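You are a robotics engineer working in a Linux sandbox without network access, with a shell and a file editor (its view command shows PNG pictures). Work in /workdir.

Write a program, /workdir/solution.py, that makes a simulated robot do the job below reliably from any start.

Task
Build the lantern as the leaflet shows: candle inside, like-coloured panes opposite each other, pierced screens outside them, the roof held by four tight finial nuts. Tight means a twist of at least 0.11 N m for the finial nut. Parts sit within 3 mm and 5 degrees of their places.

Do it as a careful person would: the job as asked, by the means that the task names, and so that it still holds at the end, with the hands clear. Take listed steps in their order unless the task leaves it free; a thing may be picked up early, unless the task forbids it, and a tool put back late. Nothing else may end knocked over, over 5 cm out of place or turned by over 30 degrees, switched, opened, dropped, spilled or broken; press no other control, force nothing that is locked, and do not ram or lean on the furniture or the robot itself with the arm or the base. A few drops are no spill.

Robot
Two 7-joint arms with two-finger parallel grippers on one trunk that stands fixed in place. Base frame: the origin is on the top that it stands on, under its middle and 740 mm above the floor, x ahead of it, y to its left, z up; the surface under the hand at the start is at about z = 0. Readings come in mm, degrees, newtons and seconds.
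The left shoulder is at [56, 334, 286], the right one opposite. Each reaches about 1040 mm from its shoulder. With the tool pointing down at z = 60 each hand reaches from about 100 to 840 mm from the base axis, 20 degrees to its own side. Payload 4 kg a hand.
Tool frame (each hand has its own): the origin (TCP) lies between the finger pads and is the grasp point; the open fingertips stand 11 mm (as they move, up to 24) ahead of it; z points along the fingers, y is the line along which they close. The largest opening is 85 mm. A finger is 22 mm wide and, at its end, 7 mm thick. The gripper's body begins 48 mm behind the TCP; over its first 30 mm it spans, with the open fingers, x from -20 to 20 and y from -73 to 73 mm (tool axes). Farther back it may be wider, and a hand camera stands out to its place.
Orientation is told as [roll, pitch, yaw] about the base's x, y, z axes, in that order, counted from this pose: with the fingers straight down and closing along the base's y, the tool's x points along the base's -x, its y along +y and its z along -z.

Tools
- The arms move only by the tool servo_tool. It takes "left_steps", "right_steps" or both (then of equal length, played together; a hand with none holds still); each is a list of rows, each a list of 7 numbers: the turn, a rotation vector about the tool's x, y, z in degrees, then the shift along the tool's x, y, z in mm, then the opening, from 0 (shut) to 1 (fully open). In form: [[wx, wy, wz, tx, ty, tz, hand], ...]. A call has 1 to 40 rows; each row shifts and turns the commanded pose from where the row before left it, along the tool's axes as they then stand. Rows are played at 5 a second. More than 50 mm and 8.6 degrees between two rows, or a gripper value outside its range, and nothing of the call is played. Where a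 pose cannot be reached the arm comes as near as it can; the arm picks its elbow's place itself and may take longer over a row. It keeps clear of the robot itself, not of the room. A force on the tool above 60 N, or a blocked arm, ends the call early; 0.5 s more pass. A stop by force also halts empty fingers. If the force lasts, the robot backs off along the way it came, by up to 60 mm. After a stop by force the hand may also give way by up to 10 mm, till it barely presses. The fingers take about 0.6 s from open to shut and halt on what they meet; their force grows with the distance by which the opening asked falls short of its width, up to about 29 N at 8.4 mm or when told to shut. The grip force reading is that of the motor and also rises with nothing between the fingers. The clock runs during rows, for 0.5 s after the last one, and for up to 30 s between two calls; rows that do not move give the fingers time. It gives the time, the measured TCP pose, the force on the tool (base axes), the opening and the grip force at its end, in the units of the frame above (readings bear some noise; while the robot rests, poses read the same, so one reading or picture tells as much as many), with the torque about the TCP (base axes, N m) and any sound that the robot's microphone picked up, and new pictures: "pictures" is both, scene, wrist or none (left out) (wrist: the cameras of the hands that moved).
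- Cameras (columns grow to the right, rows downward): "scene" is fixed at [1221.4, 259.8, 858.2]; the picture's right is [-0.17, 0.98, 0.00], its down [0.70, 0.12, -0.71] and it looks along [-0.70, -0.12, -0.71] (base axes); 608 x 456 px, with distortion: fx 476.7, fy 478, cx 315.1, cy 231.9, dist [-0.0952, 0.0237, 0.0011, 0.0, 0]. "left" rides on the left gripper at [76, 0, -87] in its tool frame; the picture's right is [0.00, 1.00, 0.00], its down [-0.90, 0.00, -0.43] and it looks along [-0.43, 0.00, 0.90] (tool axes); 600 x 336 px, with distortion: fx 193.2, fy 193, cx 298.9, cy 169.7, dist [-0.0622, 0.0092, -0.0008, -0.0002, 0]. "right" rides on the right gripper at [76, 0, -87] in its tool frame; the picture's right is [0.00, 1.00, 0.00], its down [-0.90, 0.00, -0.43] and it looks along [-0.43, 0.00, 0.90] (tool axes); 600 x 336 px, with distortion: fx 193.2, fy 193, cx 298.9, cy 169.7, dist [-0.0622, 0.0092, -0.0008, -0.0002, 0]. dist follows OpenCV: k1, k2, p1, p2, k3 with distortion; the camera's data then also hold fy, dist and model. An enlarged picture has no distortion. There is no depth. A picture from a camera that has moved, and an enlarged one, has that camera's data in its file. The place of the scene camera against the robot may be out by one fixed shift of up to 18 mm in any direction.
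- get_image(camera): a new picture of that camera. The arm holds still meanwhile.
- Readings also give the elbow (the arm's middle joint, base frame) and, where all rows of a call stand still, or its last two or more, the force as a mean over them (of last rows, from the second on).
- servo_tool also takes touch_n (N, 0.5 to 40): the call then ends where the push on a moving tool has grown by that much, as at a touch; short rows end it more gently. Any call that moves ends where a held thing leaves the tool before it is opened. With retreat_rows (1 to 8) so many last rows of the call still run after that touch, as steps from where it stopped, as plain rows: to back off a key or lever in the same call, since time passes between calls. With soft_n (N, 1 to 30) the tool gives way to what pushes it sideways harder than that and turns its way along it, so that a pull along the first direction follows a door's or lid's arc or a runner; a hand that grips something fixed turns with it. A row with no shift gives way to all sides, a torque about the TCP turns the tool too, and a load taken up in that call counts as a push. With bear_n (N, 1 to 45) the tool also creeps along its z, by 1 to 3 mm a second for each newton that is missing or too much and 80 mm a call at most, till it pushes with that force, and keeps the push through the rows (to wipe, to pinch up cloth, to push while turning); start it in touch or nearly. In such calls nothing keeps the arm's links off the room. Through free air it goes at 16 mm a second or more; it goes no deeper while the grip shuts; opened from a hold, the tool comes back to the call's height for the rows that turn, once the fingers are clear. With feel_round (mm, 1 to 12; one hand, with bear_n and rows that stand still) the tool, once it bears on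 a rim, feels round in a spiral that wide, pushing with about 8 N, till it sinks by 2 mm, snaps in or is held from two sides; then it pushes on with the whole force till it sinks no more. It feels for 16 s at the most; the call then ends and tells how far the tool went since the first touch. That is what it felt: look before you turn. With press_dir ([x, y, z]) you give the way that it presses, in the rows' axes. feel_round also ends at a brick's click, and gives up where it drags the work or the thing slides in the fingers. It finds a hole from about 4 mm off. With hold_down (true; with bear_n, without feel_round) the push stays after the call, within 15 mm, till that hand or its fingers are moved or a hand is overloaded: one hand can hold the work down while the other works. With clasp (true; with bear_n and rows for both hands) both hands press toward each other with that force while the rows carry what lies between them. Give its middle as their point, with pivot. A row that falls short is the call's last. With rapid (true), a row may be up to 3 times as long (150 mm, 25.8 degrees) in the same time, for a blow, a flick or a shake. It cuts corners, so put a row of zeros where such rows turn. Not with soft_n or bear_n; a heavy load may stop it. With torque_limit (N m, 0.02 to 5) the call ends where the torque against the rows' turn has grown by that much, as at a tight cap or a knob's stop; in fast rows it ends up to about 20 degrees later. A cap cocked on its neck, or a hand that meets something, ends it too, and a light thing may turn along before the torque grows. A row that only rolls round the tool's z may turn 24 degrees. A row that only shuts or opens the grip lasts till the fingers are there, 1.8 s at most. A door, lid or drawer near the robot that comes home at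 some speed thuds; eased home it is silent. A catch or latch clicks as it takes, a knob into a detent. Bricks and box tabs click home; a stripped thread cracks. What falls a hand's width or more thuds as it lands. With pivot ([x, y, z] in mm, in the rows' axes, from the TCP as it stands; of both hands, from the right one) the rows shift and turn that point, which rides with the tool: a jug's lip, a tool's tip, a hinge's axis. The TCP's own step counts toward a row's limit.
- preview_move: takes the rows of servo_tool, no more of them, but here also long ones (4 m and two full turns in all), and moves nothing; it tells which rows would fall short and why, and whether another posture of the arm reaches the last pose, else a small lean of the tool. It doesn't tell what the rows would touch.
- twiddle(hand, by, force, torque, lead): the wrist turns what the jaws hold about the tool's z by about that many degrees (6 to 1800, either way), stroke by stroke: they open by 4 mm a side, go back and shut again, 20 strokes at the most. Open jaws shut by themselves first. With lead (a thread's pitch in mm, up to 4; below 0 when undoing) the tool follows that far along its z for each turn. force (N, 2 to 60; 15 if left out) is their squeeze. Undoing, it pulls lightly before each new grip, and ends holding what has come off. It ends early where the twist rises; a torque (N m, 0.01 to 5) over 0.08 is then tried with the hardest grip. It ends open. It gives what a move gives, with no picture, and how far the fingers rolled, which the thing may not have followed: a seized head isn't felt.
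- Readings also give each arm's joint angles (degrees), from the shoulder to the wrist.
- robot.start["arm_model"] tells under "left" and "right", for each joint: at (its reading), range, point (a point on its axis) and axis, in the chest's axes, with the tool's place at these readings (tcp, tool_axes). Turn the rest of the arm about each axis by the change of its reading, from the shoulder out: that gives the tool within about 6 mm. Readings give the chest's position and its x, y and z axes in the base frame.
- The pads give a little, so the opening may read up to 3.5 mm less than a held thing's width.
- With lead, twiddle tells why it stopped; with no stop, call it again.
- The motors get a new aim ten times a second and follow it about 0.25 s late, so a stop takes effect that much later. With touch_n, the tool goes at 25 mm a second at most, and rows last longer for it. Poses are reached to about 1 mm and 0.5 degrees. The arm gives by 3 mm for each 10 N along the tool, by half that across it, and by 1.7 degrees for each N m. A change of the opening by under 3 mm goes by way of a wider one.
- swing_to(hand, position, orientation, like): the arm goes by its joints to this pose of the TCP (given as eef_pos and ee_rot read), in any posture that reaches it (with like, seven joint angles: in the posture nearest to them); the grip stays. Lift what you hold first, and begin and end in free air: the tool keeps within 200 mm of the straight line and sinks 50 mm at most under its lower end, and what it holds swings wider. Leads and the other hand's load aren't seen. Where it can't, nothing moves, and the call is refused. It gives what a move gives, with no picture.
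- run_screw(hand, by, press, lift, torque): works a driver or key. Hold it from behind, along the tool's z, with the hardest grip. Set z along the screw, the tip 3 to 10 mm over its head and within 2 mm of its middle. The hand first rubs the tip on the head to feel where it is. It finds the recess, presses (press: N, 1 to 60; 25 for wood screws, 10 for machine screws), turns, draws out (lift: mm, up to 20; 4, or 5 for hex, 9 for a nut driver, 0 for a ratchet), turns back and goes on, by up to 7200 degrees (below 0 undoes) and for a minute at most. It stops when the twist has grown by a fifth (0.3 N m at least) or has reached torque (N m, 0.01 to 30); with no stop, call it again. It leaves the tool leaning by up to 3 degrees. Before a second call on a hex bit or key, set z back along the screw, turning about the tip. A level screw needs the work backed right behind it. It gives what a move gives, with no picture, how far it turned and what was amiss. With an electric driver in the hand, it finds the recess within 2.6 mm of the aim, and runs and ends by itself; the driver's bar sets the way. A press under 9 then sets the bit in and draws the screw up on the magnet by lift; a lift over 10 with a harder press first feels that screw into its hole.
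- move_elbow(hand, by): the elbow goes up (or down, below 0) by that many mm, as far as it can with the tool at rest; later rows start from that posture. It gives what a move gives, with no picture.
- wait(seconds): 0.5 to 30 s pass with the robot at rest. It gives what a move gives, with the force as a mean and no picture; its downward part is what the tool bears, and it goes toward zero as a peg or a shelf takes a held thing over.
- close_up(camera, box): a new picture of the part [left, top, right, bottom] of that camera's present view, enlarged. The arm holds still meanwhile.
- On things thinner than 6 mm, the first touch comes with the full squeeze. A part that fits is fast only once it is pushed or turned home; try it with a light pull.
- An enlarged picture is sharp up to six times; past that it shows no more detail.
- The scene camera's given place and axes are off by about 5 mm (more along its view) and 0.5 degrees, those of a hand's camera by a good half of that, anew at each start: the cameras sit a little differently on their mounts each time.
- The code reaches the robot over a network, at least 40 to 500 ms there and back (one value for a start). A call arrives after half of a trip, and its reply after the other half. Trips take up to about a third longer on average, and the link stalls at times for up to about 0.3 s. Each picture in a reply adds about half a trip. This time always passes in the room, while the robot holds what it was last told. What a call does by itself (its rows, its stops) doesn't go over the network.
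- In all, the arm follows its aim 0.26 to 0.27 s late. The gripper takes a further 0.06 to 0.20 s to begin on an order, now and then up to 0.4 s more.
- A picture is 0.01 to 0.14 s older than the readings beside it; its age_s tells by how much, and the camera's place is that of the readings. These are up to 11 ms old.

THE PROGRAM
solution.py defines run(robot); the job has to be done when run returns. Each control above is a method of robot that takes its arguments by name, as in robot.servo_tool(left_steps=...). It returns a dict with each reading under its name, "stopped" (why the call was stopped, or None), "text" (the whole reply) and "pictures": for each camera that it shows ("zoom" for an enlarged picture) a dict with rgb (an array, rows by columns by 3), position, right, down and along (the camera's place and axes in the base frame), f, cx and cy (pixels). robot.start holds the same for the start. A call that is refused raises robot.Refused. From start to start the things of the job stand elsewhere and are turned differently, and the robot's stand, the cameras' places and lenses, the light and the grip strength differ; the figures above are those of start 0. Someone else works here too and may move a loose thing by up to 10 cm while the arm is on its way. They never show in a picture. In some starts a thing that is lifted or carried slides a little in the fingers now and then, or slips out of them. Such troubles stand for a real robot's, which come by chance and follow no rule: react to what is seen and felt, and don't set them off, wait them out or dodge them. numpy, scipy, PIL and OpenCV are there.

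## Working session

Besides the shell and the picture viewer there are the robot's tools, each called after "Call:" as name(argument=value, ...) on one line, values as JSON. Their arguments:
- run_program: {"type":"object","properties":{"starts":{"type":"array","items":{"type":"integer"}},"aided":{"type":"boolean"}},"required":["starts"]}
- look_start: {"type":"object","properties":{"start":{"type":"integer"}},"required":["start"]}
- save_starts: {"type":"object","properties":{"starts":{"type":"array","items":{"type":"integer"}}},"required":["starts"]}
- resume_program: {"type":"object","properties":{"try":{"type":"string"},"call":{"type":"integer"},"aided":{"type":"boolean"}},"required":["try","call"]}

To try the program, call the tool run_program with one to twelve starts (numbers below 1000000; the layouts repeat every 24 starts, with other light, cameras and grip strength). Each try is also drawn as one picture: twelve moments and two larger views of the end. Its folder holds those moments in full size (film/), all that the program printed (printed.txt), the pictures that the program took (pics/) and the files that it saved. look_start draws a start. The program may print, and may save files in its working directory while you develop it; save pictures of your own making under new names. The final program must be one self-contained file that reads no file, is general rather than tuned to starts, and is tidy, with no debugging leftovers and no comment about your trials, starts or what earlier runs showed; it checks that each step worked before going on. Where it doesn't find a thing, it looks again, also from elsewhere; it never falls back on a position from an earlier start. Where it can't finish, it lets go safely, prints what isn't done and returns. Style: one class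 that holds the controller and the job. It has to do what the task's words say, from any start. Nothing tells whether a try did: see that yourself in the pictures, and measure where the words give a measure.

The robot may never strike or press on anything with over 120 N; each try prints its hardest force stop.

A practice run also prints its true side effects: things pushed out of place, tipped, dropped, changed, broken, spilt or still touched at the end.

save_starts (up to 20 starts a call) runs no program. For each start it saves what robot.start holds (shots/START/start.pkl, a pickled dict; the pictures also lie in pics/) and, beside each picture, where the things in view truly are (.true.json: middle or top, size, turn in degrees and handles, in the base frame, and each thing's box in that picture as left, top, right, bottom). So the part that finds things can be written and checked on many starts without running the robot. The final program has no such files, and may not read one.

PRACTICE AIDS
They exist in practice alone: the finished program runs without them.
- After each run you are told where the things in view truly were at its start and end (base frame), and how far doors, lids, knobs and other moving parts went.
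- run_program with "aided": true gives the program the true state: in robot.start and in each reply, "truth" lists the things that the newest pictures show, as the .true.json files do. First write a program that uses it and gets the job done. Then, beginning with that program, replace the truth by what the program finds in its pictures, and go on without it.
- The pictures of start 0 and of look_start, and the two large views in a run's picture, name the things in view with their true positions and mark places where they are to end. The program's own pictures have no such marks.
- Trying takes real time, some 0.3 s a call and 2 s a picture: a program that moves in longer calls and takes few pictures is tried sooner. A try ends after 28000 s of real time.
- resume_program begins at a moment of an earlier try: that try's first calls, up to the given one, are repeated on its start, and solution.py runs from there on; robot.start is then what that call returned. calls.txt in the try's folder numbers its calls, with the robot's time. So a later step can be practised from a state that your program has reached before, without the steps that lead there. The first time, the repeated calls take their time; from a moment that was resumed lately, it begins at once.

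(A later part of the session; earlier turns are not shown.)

```bash
cd /workdir && cat src/c_vision.py src/d_find.py
```

```text
    # ---- Reading pictures ----

    def project(self, view, points):
        seen = carry(inv(view.tool @ self.mount[view.hand]), points)
        return seen[..., :2] / np.maximum(seen[..., 2:], 1) * view.focus + view.middle

    def eye(self, view):
        return place_of(view.tool @ self.mount[view.hand])

    @staticmethod
    def tint(view, colour=None):
        """How much each pixel is of a colour, from 0 to 1; without one, its log brightness."""
        if not hasattr(view, "tints"):
            rgb = cv2.GaussianBlur(view.rgb.astype(np.float32), (0, 0), 0.8)
            red, green, blue = np.log(rgb + 4).transpose(2, 0, 1)
            warm, yellow = red - green, green - blue
            excess = {"brass": np.minimum(yellow - 0.6 * warm - 0.36, 0.63 - warm),
                      "white": np.minimum(np.minimum(0.09 - warm, 0.2 - yellow), blue - 4.4),
                      "orange": np.minimum(warm - 0.63, yellow),
                      "purple": -0.3 - yellow,
                      "yellow": (yellow - 0.5) / 2.5,
                      "steel": (0.45 - warm - yellow) / 3}
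            view.tints = {name: np.clip(0.5 + value / 0.16, 0, 1) for name, value in excess.items()}
            view.tints["glass"] = view.tints["orange"] + view.tints["purple"]
            view.tints[None] = np.log(rgb + 20)
        return view.tints[colour]

    def share(self, views, colour, points):
        """At each point, the share of the views that show a colour there."""
        total, count = 0, 0.6
        for view in views:
            tint = self.tint(view, colour)
            pixels = self.project(view, points).astype(np.float32)
            shown, seen = (cv2.remap(image, pixels, None, cv2.INTER_LINEAR)
                           for image in (tint, np.ones_like(tint)))
            total, count = total + shown, count + seen
        return total / count

    def spot(self, views, kind, others):
        """Yields rough poses where a survey shows a kind of part, the likeliest first."""
        model = PARTS[kind]
        scores, yaws = np.full(TABLE.shape[:2], -1.0), np.zeros(TABLE.shape[:2])
        for signs in model.signs:
            maps = [self.share(views, colour, TABLE + UP * points[0, 2]) for colour, points, _ in signs]
            for yaw in [0] if model.tilts else range(0, model.period, 4):
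                score = np.zeros_like(scores)
                for shares, (_, points, weight) in zip(maps, signs):
                    for step in (carry(spin(yaw), points)[:, :2] / CELL).round().astype(int):
                        score += np.roll(shares, -step, (0, 1)) * (weight / len(points))
                yaws[score > scores] = yaw
                scores = np.maximum(scores, score)
        taken = [carry(other.pose, PARTS[other.kind].bulk) for other in others]
        taken += [self.leaflet, *[block(90, 90, 0, 1) + place for place in self.shoulder.values()]]
        while True:
            cells = ((np.concatenate(taken) - TABLE[0, 0])[:, :2] / CELL).round().astype(int)
            mask = np.zeros(scores.shape, bool)
            mask[tuple(np.clip(cells, 0, np.array(scores.shape) - 1).T)] = True
            scores[binary_dilation(mask, iterations=5)] = -1
            best = np.unravel_index(scores.argmax(), scores.shape)
            if scores[best] < 0.25:
                return
            where = pose(TABLE[best] + UP * model.level) @ spin(yaws[best])
            taken = [carry(where, model.bulk)]
            yield where

    def spot_leaflet(self, views):
        """Points that fill the room over the largest white patch of the table."""
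        white = binary_opening(self.share(views, "white", TABLE) > 0.5, iterations=2)
        labels, count = label(white)
        patch = np.zeros(white.shape, np.uint8)
        if count:
            cells = np.argwhere(labels == np.bincount(labels[white]).argmax())
            cv2.fillConvexPoly(patch, cv2.convexHull(cells[:, ::-1].astype(np.int32)), 1)
        feet = TABLE[::2, ::2][patch[::2, ::2] > 0]
        return np.concatenate([feet + UP * height for height in np.linspace(0, 265, 16)])

    def hidden(self, view, kind):
        """The pixels in which the fingers or their load hide a kind of part."""
        finger = np.concatenate([oblong(12, 4.5, finger_reach(view.width) + 1) + (0, view.width / 2 + 3.5, 0),
                                 oblong(12, 9, -20) + (0, view.width / 2 + 8, 0), oblong(20, 30, -48) + (0, 43, 0)])
        bodies = [finger, finger * (1, -1, 1)]
        if view.load and view.load.kind != kind:
            bodies.append(carry(inv(view.load.hold), PARTS[view.load.kind].bulk))
        mask = np.zeros(view.rgb.shape[:2], np.uint8)
        for body in bodies:
            pixels = np.clip(self.project(view, carry(view.tool, body)), -9000, 9000).astype(np.int32)
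            cv2.fillConvexPoly(mask, cv2.convexHull(pixels), 1)
        return mask

    def outline(self, view, kind, where):
        """Points on the edges that a part shows (in its own axes), and the normals to them in the picture."""
        model = PARTS[kind]
        pieces = model.edges[model.edges[:, 0, 2] < carry(inv(where), self.eye(view))[2]]
        for body in model.bodies:
            corners = self.project(view, carry(where, body)).astype(np.float32)
            hull = cv2.convexHull(corners, returnPoints=False).ravel()
            pieces = np.concatenate([pieces, dashes(body[hull], np.ptp(body[:, 2]) / 16)])
        ends = self.project(view, carry(where, pieces))
        inside = ((ends > 3) & (ends < np.array(view.rgb.shape[1::-1]) - 4)).all((1, 2))
        ends, pieces = ends[inside], pieces[inside]
        shown = self.hidden(view, kind)[tuple(ends[:, 0, ::-1].astype(int).T)] == 0
        return pieces[shown].mean(1), unit(ends[shown, 1] - ends[shown, 0])[:, ::-1] * (1, -1)

    def gauge(self, view, kind, where):
        """Pixels to the mm at a part."""
        seen = carry(inv(view.tool @ self.mount[view.hand]) @ where, UP * PARTS[kind].size[2] * 0.7)
        return view.focus / max(seen[2], 50)

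    @staticmethod
    def contrast(image, pixels, normals):
        """The step in a picture across rows of points; in a tint, only a step down counts."""
        inner, outer = (cv2.remap(image, (pixels + way * normals).astype(np.float32), None,
                                  cv2.INTER_LINEAR, borderMode=cv2.BORDER_REPLICATE) for way in (-1, 1))
        return norm(inner - outer, axis=-1) if image.ndim == 3 else np.maximum(inner - outer, 0)

    def search(self, views, kind, poses, shifts, step):
        """Of some poses, each moved by some shifts, the one whose edges the pictures show best."""
        scores = np.zeros((len(poses), len(shifts)))
        for view in views:
            reach = max(1, 0.6 * step * self.gauge(view, kind, poses[0]))
            image = cv2.GaussianBlur(self.tint(view, PARTS[kind].colour), (0, 0), 0.6 * reach)
            for score, where in zip(scores, poses):
                points, normals = self.outline(view, kind, where)
                if len(points):
                    pixels = self.project(view, carry(where, points) + shifts[:, None])
                    score += np.tanh(2 * self.contrast(image, pixels, normals * reach)).sum(1) / (len(points) + 5)
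        best, nudge = np.unravel_index(scores.argmax(), scores.shape)
        return pose(shifts[nudge]) @ poses[best]

    def trace(self, view, kind, where, reach):
        """Where the picture has a part's edges, up to so many mm from where they are expected."""
        points, normals = self.outline(view, kind, where)
        if not len(points):
            return points, normals, normals, 0
        gauge = self.gauge(view, kind, where)
        offsets = np.linspace(-1, 1, 41) * (reach * gauge + 0.5)
        pixels = self.project(view, carry(where, points)) + offsets[:, None, None] * normals
        steps = self.contrast(self.tint(view, PARTS[kind].colour), pixels, normals * max(0.8, 0.25 * gauge))
        best = steps.argmax(0)
        found = (steps.max(0) > 0.1) & (best > 0) & (best < 40)
        return points[found], normals[found] / gauge, pixels[best, range(len(best))][found], len(points)

    def fit(self, views, kind, where, free, reaches=(1.5, 1, 0.8), axes=np.eye(3)):
        """Fits a part's pose to the edges in the pictures. free names the shifts (0 to 2) and turns
        (3 to 5) that it may take in some axes, and those of the camera on its mount (6 to 11)."""
        hand = views[0].hand
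        for reach in reaches:
            traces = [self.trace(view, kind, where, reach) for view in views]
            centre, mount = carry(where, UP * PARTS[kind].size[2] / 2), self.mount[hand]

            def moved(values):
                change = np.zeros(12)
                change[free] = values
                self.mount[hand] = mount @ pose(change[6:9], change[9:])
                return pose(axes @ change[:3]) @ swing(centre, axes @ change[3:6]) @ where

            def misses(values):
                trial = moved(values)
                return np.concatenate([0.05 * values] + [
                    ((self.project(view, carry(trial, points)) - pixels) * normals).sum(1)
                    for view, (points, normals, pixels, _) in zip(views, traces)])

            where = moved(least_squares(misses, np.zeros(len(free)), loss="cauchy", f_scale=reach / 4,
                                        xtol=1e-3, ftol=1e-4).x)
        return where

    def match(self, view, kind, where):
        """The share of a part's edges that a picture shows where a pose puts them."""
        points, normals, pixels, count = self.trace(view, kind, where, 2)
        misses = ((self.project(view, carry(where, points)) - pixels) * normals).sum(1)
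        return (np.abs(misses) < 0.8).sum() / (count + 5)

    # ---- Finding things ----

    def sweep(self, hand, centres):
        """Pictures of the table from high over some places."""
        views = []
        for centre in centres:
            out = (centre - self.shoulder[hand]) * (1 - UP)
            eye = centre * (1 - UP) - unit(out) * (norm(out) - 500) / 6 + 470 * UP
            self.view_from(hand, eye)
            views.append(self.snap(hand, centre * (1 - UP), 190))
        return views

    def fan(self, hand, turn=0):
        return [self.shoulder[hand] + radius * heading(SIDE[hand] * (angle + turn)) for radius, angle in FAN]

    @staticmethod
    def underside(kind, where):
        """The height of a part's lowest point."""
        return carry(where, PARTS[kind].bodies[0] if PARTS[kind].tilts else PARTS[kind].bulk)[:, 2].min()

    def resting(self, kind, place, tilt, yaw):
        """The pose of a round part that rests on a place."""
        where = spin(yaw) @ pitch(tilt) @ shift(z=-PARTS[kind].size[2] / 2 if tilt > 45 else 0)
        return pose(place - UP * self.underside(kind, where)) @ where

    @staticmethod
    def middle(thing):
        return carry(thing.pose, UP * PARTS[thing.kind].size[2] / 2)

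    @staticmethod
    def freedoms(kind, where):
        """The shifts and turns that a resting part shows."""
        return [0, 1] if PARTS[kind].bodies and tilt_of(where) < 45 else [0, 1, 5]

    @staticmethod
    def align(kind, where, like):
        """Of the like poses of an upright part, the one that is turned least from another pose."""
        turn = bearing(like[:, 0]) - bearing(where[:, 0])
        return where @ spin(turn - wrap(turn, PARTS[kind].period))

    def snap_at(self, hand, thing, margin):
        size = PARTS[thing.kind].size
        if size[2] > 100:
            return self.snap(hand, carry(thing.pose, UP * min(size[2] - 10, 149)), 0.55 * size[0] + margin)
        return self.snap(hand, self.middle(thing), 0.62 * size.max() + margin)

    def locate_round(self, views, kind, centre):
        """The pose of a round part near a place: it may stand or lie, on the table or on a board."""
        fits = []
        for tilt in PARTS[kind].tilts:
            for yaws in np.arange(0, 360, 15).reshape(4, -1) if tilt else [[0]]:
                where = self.search(views, kind, [self.resting(kind, centre, tilt, yaw) for yaw in yaws],
                                    lattice(span(21, 3), span(21, 3), (0, BOARD)), 3)
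                where = self.fit(views, kind, where, [2, *self.freedoms(kind, where)], (6, 4.5, 3, 1.2))
                height = self.underside(kind, where)
                where = shift(z=BOARD * (height > BOARD / 2) - height) @ where
                fits.append(self.fit(views, kind, where, self.freedoms(kind, where), (2, 1.2, 0.8)))
        where = max(fits, key=lambda where: sum(self.match(view, kind, where) for view in views))
        if kind == "candle" and tilt_of(where) > 45:
            flame = lattice((0,), (-1, 1), range(70, 82, 2))
            where = max((where, where @ shift(z=65) @ pitch(180)),
                        key=lambda end: self.share(views, "brass", carry(end, flame)[None]).mean())
        return where

    def locate_square(self, views, kind, rough, calibrate):
        """The pose of an upright part with corners, from a rough one."""
        step = 1 if kind in SHEETS else 2.5
        where = self.search(views, kind, [rough @ spin(angle) for angle in span(7, 1.2)],
                            lattice(span(6 * step, step), span(6 * step, step), (0,)), step)
        reaches = (7, 6, 5, 4, 3, 2, 1.2, 0.8) if calibrate else (2 * step, 1.5 * step, step, 1.2, 0.8)
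        free = [0, 1, 5] + [2] * (kind == "roof") + MOUNT_FREEDOMS * calibrate
        return self.align(kind, self.fit(views, kind, where, free, reaches), rough)

    def miscoloured(self, views, kind, where):
        """Whether a sheet's upper edge shows that it is of another kind."""
        rim = carry(where, lattice(span(36, 6), (0,), (124,)))[None]
        return kind in SHEETS and any((self.share(views, colour, rim).mean() > 0.12) != (colour == SHEETS[kind])
                                      for colour in ("orange", "purple"))

    def inspect(self, hand, thing, turn=0):
        """Looks at a thing from near by and fits its pose; tells whether it is there.
        A hand's first sight of the frame also shows how its camera sits on its mount."""
        kind, centre, views = thing.kind, self.middle(thing) * (1 - UP), []
        for twist, out, aside, height in STATIONS.get(kind, NEAR):
            way = spin(bearing(centre - self.shoulder[hand]) + twist + turn)
            self.view_from(hand, centre + carry(way, (out, aside, height)), twist)
            views.append(self.snap_at(hand, thing, 12))
        mount, calibrate = self.mount[hand], kind == "frame" and hand not in self.calibrated
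        if PARTS[kind].tilts:
            where, enough = self.locate_round(views, kind, centre), 0.46
        else:
            where, enough = self.locate_square(views, kind, thing.pose, calibrate), 0.25 if kind == "rack" else 0.38
        matches = [self.match(view, kind, where) for view in views]
        if np.mean(matches) < enough or min(matches) < 0.6 * enough or self.miscoloured(views, kind, where):
            self.mount[hand] = mount
            return False
        if calibrate:
            self.calibrated.add(hand)
        thing.pose, thing.views = where, views
        return True

    def find(self, hand, thing):
        """Finds a thing where it was last seen, or else round there, or else anywhere on the table."""
        if self.inspect(hand, thing):
            return
        racked = (*SHEETS, "rack") if thing.kind in SHEETS else ()
        last, others = thing.pose, [other for other in self.things if other is not thing and other.kind not in racked]
        for centres, reach, turn in ((self.middle(thing) + circle(80, 0, 4), 180, 25),
                                     (self.fan(hand, -4), 2000, -25), (self.fan(hand, 6), 2000, 50)):
            spots = self.spot(self.sweep(hand, centres), thing.kind, others)
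            for where in islice((spot for spot in spots if norm(place_of(spot - last)) < reach), 2):
                thing.pose = self.align(thing.kind, where, last)
                if self.inspect(hand, thing, turn):
                    return
        thing.pose = last
        raise RuntimeError(f"the {thing.kind} was not found")

    def confirm(self, hand, thing, slack=4, enough=0.3):
        """Takes a last look at a thing from where the hand is; tells whether it is still there."""
        kind, view = thing.kind, self.snap_at(hand, thing, 14)
        where = self.search([view], kind, [thing.pose], lattice(span(slack, 1), span(slack, 1), (0,)), 1.2)
        where = self.fit([view], kind, where, self.freedoms(kind, where))
        if self.match(view, kind, where) < enough:
            return False
        if thing.views and thing is not self.frame and norm(place_of(where - thing.pose)) < 2.5:
            where = self.fit([*thing.views, view], kind, where, self.freedoms(kind, where))
        thing.pose = where
        return True

    def confirm_seat(self, hand, seat):
        """Takes a last look at the frame or, once the roof hides that, at the bare stud under a seat."""
        if self.frame.kind == "frame":
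            return self.confirm(hand, self.frame)
        expected = self.frame.pose @ shift(*seat[:2, 3], POST_TOP + PLATE)
        stud = SimpleNamespace(kind="stud", pose=expected, views=[])
        seen = self.confirm(hand, stud, 8, 0.55)
        self.frame.pose = pose(place_of(stud.pose - expected)) @ self.frame.pose
        return seen

    def regard(self, hand):
        """Looks at the load between the fingers, notes how it sits now and gives how far it has slid."""
        thing, tool = self.load[hand], self.tool(hand)
        kind, expected = thing.kind, tool @ inv(thing.hold)
        if kind not in IN_HAND:
            return 0
        centre, size, free = IN_HAND[kind]
        view = self.snap(hand, carry(expected, centre) - 8 * UP, size)
        poses, shifts = [expected], -UP * np.arange(-3, 32, 0.7)[:, None]
        if kind == "candle":
            poses = [swing(place_of(tool), angle * tool[:3, 1]) @ expected for angle in span(24, 3)]
            shifts = lattice(span(15, 1.5), (0,), np.arange(-4.5, 24, 1.5)) @ tool[:3, :3].T
        where = self.search([view], kind, poses, shifts, 1.2 if len(free) == 1 else 2)
        where = self.fit([view], kind, where, free, (1, 0.6) if len(free) == 1 else (4, 2.5, 1.5, 1, 0.8))
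        if self.match(view, kind, where) < 0.3:
            return 0
        self.seize(hand, thing, where)
        return norm(place_of(where - expected))
```

```bash
cd /workdir && cat src/e_handle.py src/f_job.py src/trace.py
```

```text
    # ---- Taking and putting things ----

    @staticmethod
    def grasp(height, lean=0, depth=0):
        """A tool pose in a part's axes: the pads meet the part's axis at a height, so far past the TCP."""
        return shift(z=height) @ pitch(lean) @ HANG @ shift(z=-depth)

    def obstacles(self, but):
        points = [carry(thing.pose, PARTS[thing.kind].bulk) for thing in self.things if thing is not but]
        return cKDTree(np.concatenate([*points, self.leaflet]))

    def strain(self, hand, where, obstacles, opening=None):
        """How near a tool pose and the way to it come to the arm's limits and to other things."""
        hover = where @ shift(z=-APPROACH)
        reach = min(self.slack(hand, where), self.slack(hand, hover) + 5)
        if reach < 0 or abs(where[2, 1]) > 0.1 or where[2, 2] > -0.4:
            return np.inf
        elbow, wrist = self.limbs(hand, where)
        forearm = unit(wrist - elbow)
        along = forearm @ where[:3, 2]
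        outward = (forearm - along * where[:3, 2]) @ unit((wrist - self.shoulder[hand]) * (1 - UP))
        balls = HAND
        if opening:
            balls = np.concatenate([balls, [(x, side * (opening / 2 + y), z, radius) for side in (-1, 1)
                                            for x, y, z, radius in FINGER]])
        centres = np.array([carry(where @ shift(z=-back), balls[:, :3]) for back in (0, APPROACH / 2, APPROACH)])
        gaps = obstacles.query(centres, distance_upper_bound=80)[0] - balls[:, 3]
        margins = np.array([reach / 20, (145 - abs(self.twist(hand, where))) / 90, (along + 0.35) / 0.3,
                            (outward - 0.15) / 0.25, gaps.min() / 15,
                            (centres[0, :len(HAND), 2] - HAND[:, 3] - BOARD).min() / 15])
        return (np.maximum(1 - margins, 0) ** 2).sum() if margins.min() > 0 else np.inf

    def scrape(self, kind, where, hold):
        """How near the fingertips come to what a thing rests on."""
        tips = carry(where @ hold, oblong(11, 0, finger_reach(GRIPS[kind][0])))
        gap = tips[:, 2].min() - self.underside(kind, where)
        return max(1 - gap / 4, 0) ** 2 if gap > 0.8 else np.inf

    def choose(self, hand, thing, holds, targets=()):
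        """Of some holds, each with a cost, the easiest by which to take a thing and to put it at
        a target. Gives the thing's like pose that it counts from, the hold and the target, or None."""
        kind, obstacles = thing.kind, self.obstacles(thing)
        sources = [thing.pose @ spin(angle) for angle in range(0, 360, PARTS[kind].period)]
        best, way = np.inf, None
        for hold, cost in sorted(holds, key=lambda option: option[1]):
            if cost >= best:
                break
            takes = [self.strain(hand, source @ hold, obstacles, GRIPS[kind][1]) + self.scrape(kind, source, hold)
                     for source in sources]
            cost += min(takes)
            if cost < best:
                puts = [self.strain(hand, target @ hold, obstacles) + self.scrape(kind, target, hold)
                        + min(tilt_of(target) % 88, 30) / 20 for target in targets] or [0]
                if cost + min(puts) < best:
                    best = cost + min(puts)
                    way = sources[np.argmin(takes)], hold, (targets or [None])[np.argmin(puts)]
        return way

    def close_in(self, hand, kind, goal):
        """Goes the last way to a grasp and shuts the fingers, or else backs away with open ones."""
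        width, opening = GRIPS[kind]
        self.move(hand, goal @ shift(z=8 - APPROACH), pace=8)
        if not self.move(hand, goal, pace=4, touch_n=5):
            self.move(hand, self.aim[hand] @ shift(z=-1.5))
        if norm(place_of(self.tool(hand) - goal)) > 6 or abs(self.grip(hand, 0) - width) > 1.2 + width / 15:
            self.grip(hand, opening)
            self.move(hand, goal @ shift(z=-APPROACH), pace=10)
            raise RuntimeError(f"the fingers missed the {kind}")

    def take(self, hand, thing, way):
        """Picks a thing up in a chosen way."""
        if way is None:
            raise RuntimeError(f"the {thing.kind} can't be taken where it is")
        thing.pose, hold, _ = way
        self.opening[hand] = GRIPS[thing.kind][1]
        self.travel(hand, thing.pose @ hold @ shift(z=-APPROACH))
        if not self.confirm(hand, thing):
            raise RuntimeError(f"the {thing.kind} has been moved")
        self.close_in(hand, thing.kind, thing.pose @ hold)
        if thing.kind in IN_HAND:
            thing.views = []
            self.confirm(hand, thing, 2)
        self.seize(hand, thing, thing.pose)
        self.rise(hand, 20, pace=8)
        if self.regard(hand) > 8:
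            self.lower(hand, thing.pose)
            self.release(hand, thing.pose)
            raise RuntimeError(f"the {thing.kind} slid in the fingers")

    def seize(self, hand, thing, where):
        """Notes a thing as held at a pose, but centred and squared between the pads."""
        held = inv(self.tool(hand)) @ where
        axis = held[:3, 2] * (1, 0, 1)
        held = swing(carry(held, UP * place_of(inv(held))[2]),
                     np.degrees(np.cross(held[:3, 2], unit(axis)))) @ held
        if thing.kind in SHEETS:
            held = held @ spin(wrap(bearing(inv(held)[:, 0]), 180))
        thing.hold = inv(shift(y=-held[1, 3]) @ held)
        self.load[hand] = thing

    def gap(self, hand, seat):
        """How far the load is above a seat."""
        return self.tool(hand)[2, 3] - (seat @ self.load[hand].hold)[2, 3]

    def lower(self, hand, seat, near=14, force=5):
        """Lowers the load onto a seat till it touches, slowly for the last mm, and gives the gap."""
        goal = seat @ self.load[hand].hold
        if self.gap(hand, seat) < near + 2 or self.move(hand, shift(z=near) @ goal, pace=5, touch_n=force):
            self.move(hand, shift(z=-4) @ goal, pace=1.5, touch_n=force)
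        return self.gap(hand, seat)

    def release(self, hand, seat, opening=None, back=APPROACH):
        """Lets go of the load at a seat and draws the fingers away from it."""
        thing, self.load[hand] = self.load[hand], None
        thing.pose, thing.views = seat, []
        self.grip(hand, opening or GRIPS[thing.kind][1])
        self.move(hand, self.aim[hand] @ shift(z=-back), pace=10)

    def probe(self, hand, goal):
        """Presses the shut fingertips down to a tool pose, and gives how far above it they are held up."""
        self.grip(hand, 0)
        if self.move(hand, shift(z=8) @ goal, pace=5, touch_n=12):
            self.move(hand, shift(z=-5) @ goal, pace=1.5, touch_n=6)
        gap = self.tool(hand)[2, 3] - goal[2, 3]
        self.rise(hand, 30)
        return gap

    def set_down(self, hand, seat):
        """Carries the load to a place on the table and leaves it there."""
        self.travel(hand, shift(z=45) @ seat @ self.load[hand].hold)
        self.regard(hand)
        self.move(hand, shift(z=35) @ seat @ self.load[hand].hold, pace=5, touch_n=5)
        self.lower(hand, seat)
        self.release(hand, seat)

    def bring(self, hand, seats, height, back=0):
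        """Carries the load over the frame, its foot at a height and so far back from the camera, and
        sees where the frame is. Gives the easiest of some seats, which are in the frame's axes."""
        other = "left" if hand == "right" else "right"
        hold = self.load[hand].hold
        for _ in range(3):
            obstacles = self.obstacles(self.load[hand])
            seat = min(seats, key=lambda seat: (self.strain(hand, self.frame.pose @ seat @ hold, obstacles),
                                                abs(self.twist(hand, self.frame.pose @ seat @ hold))))
            goal = shift(z=height - seat[2, 3]) @ self.frame.pose @ seat @ hold
            self.travel(hand, pose(-back * goal[:3, 0]) @ goal)
            if self.confirm_seat(hand, seat):
                return self.frame.pose @ seat
            self.park(hand)
            self.find(other, self.frame)
            self.park(other)
        raise RuntimeError("the frame can't be made out")

    # ---- The job ----

    def first(self, kind):
        return next(thing for thing in self.things if thing.kind == kind)

    def survey(self):
        """Finds the parts roughly, then the frame and the rack exactly."""
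        for hand in ("right", "left"):
            self.park(hand)
        self.ceiling, views = 175, []
        for turn in (0, -6, 6):
            views += self.sweep("left", self.fan("left", turn))
            self.things, self.leaflet = [], self.spot_leaflet(views)
            for kind, count in KIT.items():
                self.things += [SimpleNamespace(kind=kind, pose=where, views=[])
                                for where in islice(self.spot(views, kind, self.things), count)]
            if len(self.things) == sum(KIT.values()):
                break
        else:
            raise RuntimeError("some parts were not found")
        self.frame, rack = self.first("frame"), self.first("rack")
        self.find("left", self.frame)
        self.park("left")
        self.find("right", self.frame)
        self.find("right", rack)
        for slot in SLOTS:
            where = rack.pose @ pose(slot)
            face = carry(where, lattice(span(36, 12), (0,), (70, 100)))[None]
            kind = max(SHEETS, key=lambda kind: self.share(views + rack.views, SHEETS[kind], face).mean())
            self.things.append(SimpleNamespace(kind=kind, pose=where, views=[]))
        if [sum(thing.kind == kind for thing in self.things) for kind in SHEETS] != [2, 2, 4]:
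            raise RuntimeError("the panes and screens could not be told apart")
        self.park("right")

    def pass_candle(self, candle):
        """Picks up the lying candle with the left hand, and takes it over by its top with the right."""
        holds = [(self.grasp(20, lean, depth), abs(abs(lean) - 90) / 30 + depth / 10)
                 for lean in (*range(-120, -70, 5), *range(75, 125, 5)) for depth in (3, 6, 10)]
        self.take("left", candle, self.choose("left", candle, holds))
        meeting = pose((430, 20, 290), (45, 0, 0)) @ spin(90)
        meeting = min((meeting @ spin(angle) for angle in (0, 180)), key=lambda where: (where @ candle.hold)[2, 2])
        self.travel("left", meeting @ candle.hold)
        hold = min((spin(angle) @ self.grasp(56) for angle in (0, 180)), key=lambda hold: (meeting @ hold)[2, 0])
        self.opening["right"] = GRIPS["candle"][1]
        self.travel("right", meeting @ hold @ shift(z=-APPROACH - 20))
        self.regard("left")
        where = self.tool("left") @ inv(candle.hold)
        where = where @ spin(bearing((inv(where) @ meeting)[:, 0]))
        self.close_in("right", "candle", where @ hold)
        self.seize("right", candle, where)
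        places = [place_of(self.frame.pose) * share + self.shoulder["left"] * (1 - UP) * (1 - share)
                  for share in (0.4, 0.5, 0.6)]
        obstacles = self.obstacles(candle)
        aside = min((pose(place) @ spin(angle) for place in places for angle in range(0, 360, 45)),
                    key=lambda seat: self.strain("right", seat @ candle.hold, obstacles, GRIPS["candle"][1]))
        self.release("left", aside, 75)
        self.park("left")

    def set_candle(self):
        candle, hand = self.first("candle"), "left"
        seats = [shift(z=FLOOR) @ spin(angle) for angle in range(0, 360, 90)]
        self.find(hand, candle)
        if tilt_of(candle.pose) > 45:
            self.pass_candle(candle)
            hand = "right"
        else:
            holds = [(self.grasp(height, lean, 10), abs(lean) / 15 + height / 40)
                     for lean in range(-30, 31, 2) for height in (44, 56)]
            self.take(hand, candle, self.choose(hand, candle, holds, [self.frame.pose @ seat for seat in seats]))
        for _ in range(4):
            seat = self.bring(hand, seats, 180)
            self.regard(hand)
            self.move(hand, shift(z=150) @ seat @ candle.hold, pace=5)
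            if abs(self.lower(hand, seat)) < 4.5:
                break
            self.rise(hand, 180 - FLOOR, pace=15)
        else:
            raise RuntimeError("the candle does not go into its ring")
        self.release(hand, seat, 58, 0)
        self.rise(hand, 130, pace=15)
        if not self.confirm(hand, candle) or norm(place_of(candle.pose - seat)) > 4:
            raise RuntimeError("the candle does not stand in its ring")
        self.things.remove(candle)
        self.park(hand)

    def set_sheet(self, kind, side):
        """Leads a sheet into its slots and presses it home. No finger fits between
        a screen and its pane, so a screen slides down the last part by itself."""
        sheet, hand = self.first(kind), "right"
        seats = [spin(side) @ shift(0, 57.9 if kind == "screen" else 50.8, FLOOR) @ spin(angle) for angle in (0, 180)]
        self.find(hand, sheet)
        self.take(hand, sheet, self.choose(hand, sheet, [(self.grasp(105), 0)]))
        for nudge in ((0, 0), (0, 1.2), (0, -1.2), (2, 0), (-2, 0)):
            seat = self.bring(hand, seats, 195) @ shift(*nudge)
            if self.lower(hand, shift(z=116) @ seat, 40, 4) < 0:
                break
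            self.rise(hand, 40, pace=10)
        else:
            raise RuntimeError(f"the {kind} does not go into its slot")
        top = seat @ sheet.hold
        top[2, 3] = FLOOR + PARTS[kind].size[2] + FINGERTIP
        self.move(hand, shift(z=2) @ top if kind == "screen" else shift(z=1) @ seat @ sheet.hold, pace=5, touch_n=8)
        self.release(hand, seat, 14, 52)
        gap = self.probe(hand, top)
        if abs(gap) > 3:
            sheet.pose = shift(z=gap) @ seat
            raise RuntimeError(f"the {kind} does not sit in its slot")
        self.things.remove(sheet)

    def set_roof(self):
        roof, hand = self.first("roof"), "left"
        seats = [shift(z=POST_TOP) @ spin(angle) for angle in range(0, 360, 90)]
        self.park("right")
        self.find(hand, roof)
        holds = [(self.grasp(65, lean, 12), abs(lean) / 10) for lean in range(-20, 21, 4)]
        self.take(hand, roof, self.choose(hand, roof, holds, [self.frame.pose @ seat for seat in seats]))
        self.clearing = carry(roof.pose, [(0, 0, 0), *oblong(40, 40, 0)])
        for _ in range(4):
            seat = self.bring(hand, seats, 190, 45)
            self.regard(hand)
            self.move(hand, shift(z=30) @ seat @ roof.hold, pace=5)
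            if abs(self.lower(hand, seat, 30)) < 3.5:
                break
            self.rise(hand, 30, pace=8)
        else:
            raise RuntimeError("the roof does not go over the studs")
        self.release(hand, seat)
        self.things.remove(roof)
        self.frame.kind, self.ceiling = "lantern", 232

    def restage(self, nut):
        """Moves a nut that lies, or stands too far off, to where the roof stood: upright where it can."""
        holds = [(self.grasp(12, lean, depth), (depth - 12) / 5)
                 for lean in range(-160, 161, 4) for depth in (12, 13.5, 15, 17, 18.5, 20)]
        obstacles = self.obstacles(nut)
        places = sorted(self.clearing, key=lambda place: (-min(obstacles.query(place)[0], 70),
                                                          norm(place - self.shoulder["left"])))[:2]
        for tilts in ((0, 10, -10), (88, -88)):
            targets = [self.resting("nut", place, abs(tilt), yaw) @ spin(180 * (tilt < 0))
                       for place in places for tilt in tilts for yaw in range(0, 360, 20)]
            if tilts[0]:
                targets = [target for target in targets
                           if abs(unit(place_of(target) - self.shoulder["left"]) @ target[:3, 2]) < 0.4]
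            way = self.choose("left", nut, holds, targets)
            if way:
                break
        self.take("left", nut, way)
        self.set_down("left", way[2])

    def fetch_nut(self, hand):
        """Takes the nearest loose nut, upright and from straight above."""
        nut = min((thing for thing in self.things if thing.kind == "nut"),
                  key=lambda nut: norm(place_of(nut.pose) - self.shoulder[hand]))
        for _ in range(5):
            self.find(hand, nut)
            way = self.choose(hand, nut, [(self.grasp(24), 0)])
            if way:
                break
            self.restage(nut)
        self.take(hand, nut, way)
        return nut

    def set_nut(self, post):
        """Starts a nut on a stud, with a wobble if it rests on the stud's end.
        A light pull after the first part of a turn tells that the thread has taken."""
        hand = "left"
        nut = self.fetch_nut(hand)
        seats = [pose(post + THREAD_TOP * UP) @ spin(angle) for angle in range(0, 360, 15)]
        for _ in range(4):
            seat = self.bring(hand, seats, 200)
            self.regard(hand)
            self.move(hand, shift(z=24) @ seat @ nut.hold, pace=5)
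            wobble = 2.2 if self.lower(hand, seat, 24, 4) > 2 else 0
            self.play(hand, [pose(wobble * np.sin(np.pi * part) * heading(1080 * part))
                             @ self.aim[hand] @ spin(75 * part) for part in np.arange(1, 37) / 36], bear_n=5)
            self.rise(hand, 3.5 + 0.3 * self.push(hand), pace=1, rest=3)
            if self.push(hand) < -2.3:
                break
            self.rise(hand, 20, pace=5, touch_n=5)
        else:
            raise RuntimeError("the nut does not take on its stud")
        self.rise(hand, -3, pace=1)
        self.release(hand, seat, back=25)
        self.things.remove(nut)

    def tighten(self, post):
        """Runs a nut down till it is tight, and feels by its tip that it sits on the roof."""
        hand = "left"
        if norm(place_of(self.tool(hand)) - carry(self.frame.pose, post + STUD_TOP * UP)) > 90:
            self.find(hand, self.frame)
        foot = carry(self.frame.pose, post)
        over = pose(foot) @ spin(bearing(foot - self.shoulder[hand]) + 180) @ HANG
        self.opening[hand] = GRIPS["nut"][1]
        self.travel(hand, shift(z=THREAD_TOP + 60) @ over)
        if not self.move(hand, shift(z=THREAD_TOP + 28) @ over, pace=3, touch_n=5):
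            raise RuntimeError("the fingers do not go round the nut")
        for _ in range(5):
            stop = self.note(hand, self.robot.twiddle(hand=hand, by=1800, lead=0.8, torque=TORQUE))["stopped"]
            if stop:
                break
        self.opening[hand] = GRIPS["nut"][1]
        self.rise(hand, 45, pace=10)
        tip = POST_TOP + PLATE + PARTS["nut"].size[2] + FINGERTIP
        gap = self.probe(hand, shift(z=tip - self.aim[hand][2, 3]) @ self.aim[hand])
        if "rose to the torque" not in str(stop) or abs(gap) > 2.5:
            raise RuntimeError("the nut is not tight on the roof")
        self.park(hand)

    def recover(self):
        """Puts back what the hands hold, and takes them out of the way."""
        for hand in sorted(SIDE, key=lambda hand: self.load[hand] is not None):
            try:
                if self.load[hand]:
                    self.set_down(hand, self.load[hand].pose)
                self.park(hand)
            except (RuntimeError, self.robot.Refused) as trouble:
                print(trouble)

    def steps(self):
        yield "finding the parts", self.survey
        yield "the candle", self.set_candle
        for kind, sides in (("orange pane", (0, 180)), ("purple pane", (90, 270)), ("screen", (0, 90, 180, 270))):
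            for number, side in enumerate(sides, 1):
                yield f"{kind} {number}", partial(self.set_sheet, kind, side)
        yield "the roof", self.set_roof
        for number, post in enumerate(POSTS[[0, 2, 1, 3]], 1):
            yield f"nut {number}", partial(self.set_nut, post)
            yield f"tightening nut {number}", partial(self.tighten, post)

    def build(self):
        steps = list(self.steps())
        for done, (name, step) in enumerate(steps):
            for _ in range(4):
                try:
                    step()
                    break
                except (RuntimeError, self.robot.Refused) as trouble:
                    print(f"{name}: {trouble}")
                    self.recover()
            else:
                print("Not done:", ", ".join(name for name, _ in steps[done:]))
                break
        else:
            print("The lantern is built.")


def run(robot):
    LanternBuilder(robot).build()


# DEV TRACE (appended to the program for practice runs only)
import sys as _sys, pickle as _pk, time as _tm, traceback as _tb
np.set_printoptions(suppress=True, precision=1, linewidth=220)
def _brief(r):
    return ' | '.join(l[:220] for l in r['text'].split('\n') if l.strip() and not l.startswith(('left_','right_','chest','t:','left joints','right joints','truth','picture','zoom','Picture')))
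def _ps(w):
    return f"{place_of(w)} y{bearing(w[:,0]):.1f} t{tilt_of(w):.1f}"
class _Spy:
    def __init__(s, r): s.r = r; s.start = r.start; s.Refused = r.Refused; s.last = r.start; s.n = 0
    def __getattr__(s, n):
        def f(**k):
            s.n += 1
            r = s.last = getattr(s.r, n)(**k)
            h = k.get('hand') or ('left' if 'left_steps' in k else 'right')
            if n != 'close_up':
                print(f"   #{s.n} {r['t']:.0f}s {n[:5]} {h[0]}", r[h+'_eef_pos'], r[h+'_ee_rot'], 'o', r[h+'_opening'], 'F', r[h+'_force'], 'J', np.round(r[h+'_joint angles']).astype(int), _brief(r))
            return r
        return f
class _Dev(LanternBuilder):
    log = []
    def snap(s, hand, centre, size):
        v = super().snap(hand, centre, size); v.n = s.robot.n; v.truth = s.robot.last.get('truth', [])
        d = dict(vars(v), mount=s.mount[hand], by=[f.name for f in _tb.extract_stack()[-6:-1]]); d['rgb'] = cv2.imencode('.jpg', v.rgb[:, :, ::-1], [1, 97])[1]
        d['load'] = v.load and dict(kind=v.load.kind, hold=v.load.hold); s.log.append(d); s.view = v
        if v.load:
            w = v.tool @ inv(v.load.hold); s.versus('HELD', v.load.kind, w, v.tool)
        return v
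    def versus(s, tag, kind, w, axes=np.eye(4)):
        c = carry(w, UP * PARTS[kind].size[2] / 2)
        T = [t for t in s.view.truth if kind in t['name'] and 'board' not in t['name'] and (kind != 'lantern')]
        if T:
            t = min(T, key=lambda t: norm(c - t['centre']))
            print(f'     {tag} {kind} truth-est', (t['centre'] - c) @ axes[:3, :3], 'yaw', round(wrap(t['yaw'] - bearing(w[:, 0]), PARTS[kind].period), 1), 'tilt', t['tilt'], round(tilt_of(w), 1))
    def match(s, view, kind, where):
        m = super().match(view, kind, where)
        if _sys._getframe(1).f_code.co_qualname.startswith('LanternBuilder.locate'): return m
        print(f'     match #{view.n} {kind} {m:.2f}', _ps(where))
        [d for d in s.log if d['n'] == view.n][0].setdefault('fits', []).append((kind, where, m)); return m
    def inspect(s, hand, thing, *a):
        ok = super().inspect(hand, thing, *a); print('  inspect', hand, thing.kind, ok, _ps(thing.pose)); s.versus('', thing.kind, thing.pose)
        return ok
    def probe(s, *a):
        g = super().probe(*a); print(f'  probe {g:.1f}'); return g
    def regard(s, hand):
        h = hand; t = s.load[h]; before = s.tool(h) @ inv(t.hold); d = super().regard(hand); w = s.tool(h) @ inv(t.hold)
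        if t.kind in SHEETS: return d
        s.log[-1]['regard'] = (t.kind, before, s.tool(h))
        print(f'  regard {t.kind} slid {d:.1f}'); s.versus('AFTER', t.kind, w, s.tool(h)); return d
    def confirm(s, hand, thing, *a, **k):
        w = thing.pose; ok = super().confirm(hand, thing, *a, **k); print('  confirm', thing.kind, ok, place_of(thing.pose - w)); s.versus('', thing.kind, thing.pose); return ok
    def choose(s, hand, thing, holds, targets=()):
        t = _tm.process_time(); w = super().choose(hand, thing, holds, targets)
        print('  choose', thing.kind, w and (f'take tw{s.twist(hand,w[0]@w[1]):.0f} lean{180-tilt_of(w[0]@w[1]):.0f} hold', _ps(w[1]), w[2] is not None and f'put {_ps(w[2])} tw{s.twist(hand,w[2]@w[1]):.0f} lean{180-tilt_of(w[2]@w[1]):.0f}'), f'{_tm.process_time()-t:.1f}s'); return w
    def lower(s, *a, **k):
        h = super().lower(*a, **k); print(f'  lower {h:.1f}'); return h
    def recover(s, *a, **k):
        print('TROUBLE', s.robot.n, _sys.exc_info()[1], file=_sys.__stdout__ if _OUT is None else _OUT); return super().recover(*a, **k)
for _n in ('survey', 'set_candle', 'set_sheet', 'set_roof', 'set_nut', 'tighten', 'restage', 'pass_candle', 'sweep'):
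    def _w(s, *a, _n=_n, **k):
        print('STEP', _n, [x for x in a if isinstance(x, (str, int))], '#', s.robot.n, f'cpu {_tm.process_time():.0f}'); return getattr(LanternBuilder, _n)(s, *a, **k)
    setattr(_Dev, _n, _w)
_OUT = None
def run(robot):
    global _OUT
    _OUT = _sys.stdout; _sys.stdout = open('out.txt', 'w', buffering=1)
    b = globals().get('_Exp', _Dev)(_Spy(robot))
    try:
        b.build()
    except Exception:
        print(_tb.format_exc()); print(_tb.format_exc()[-900:], file=_OUT)
    finally:
        _pk.dump(b.log, open('log.pkl', 'wb')); _sys.stdout.close(); _sys.stdout = _OUT
        print(open('out.txt').read().strip().split('\n')[-1][:300], b.robot.n, 'calls')
```

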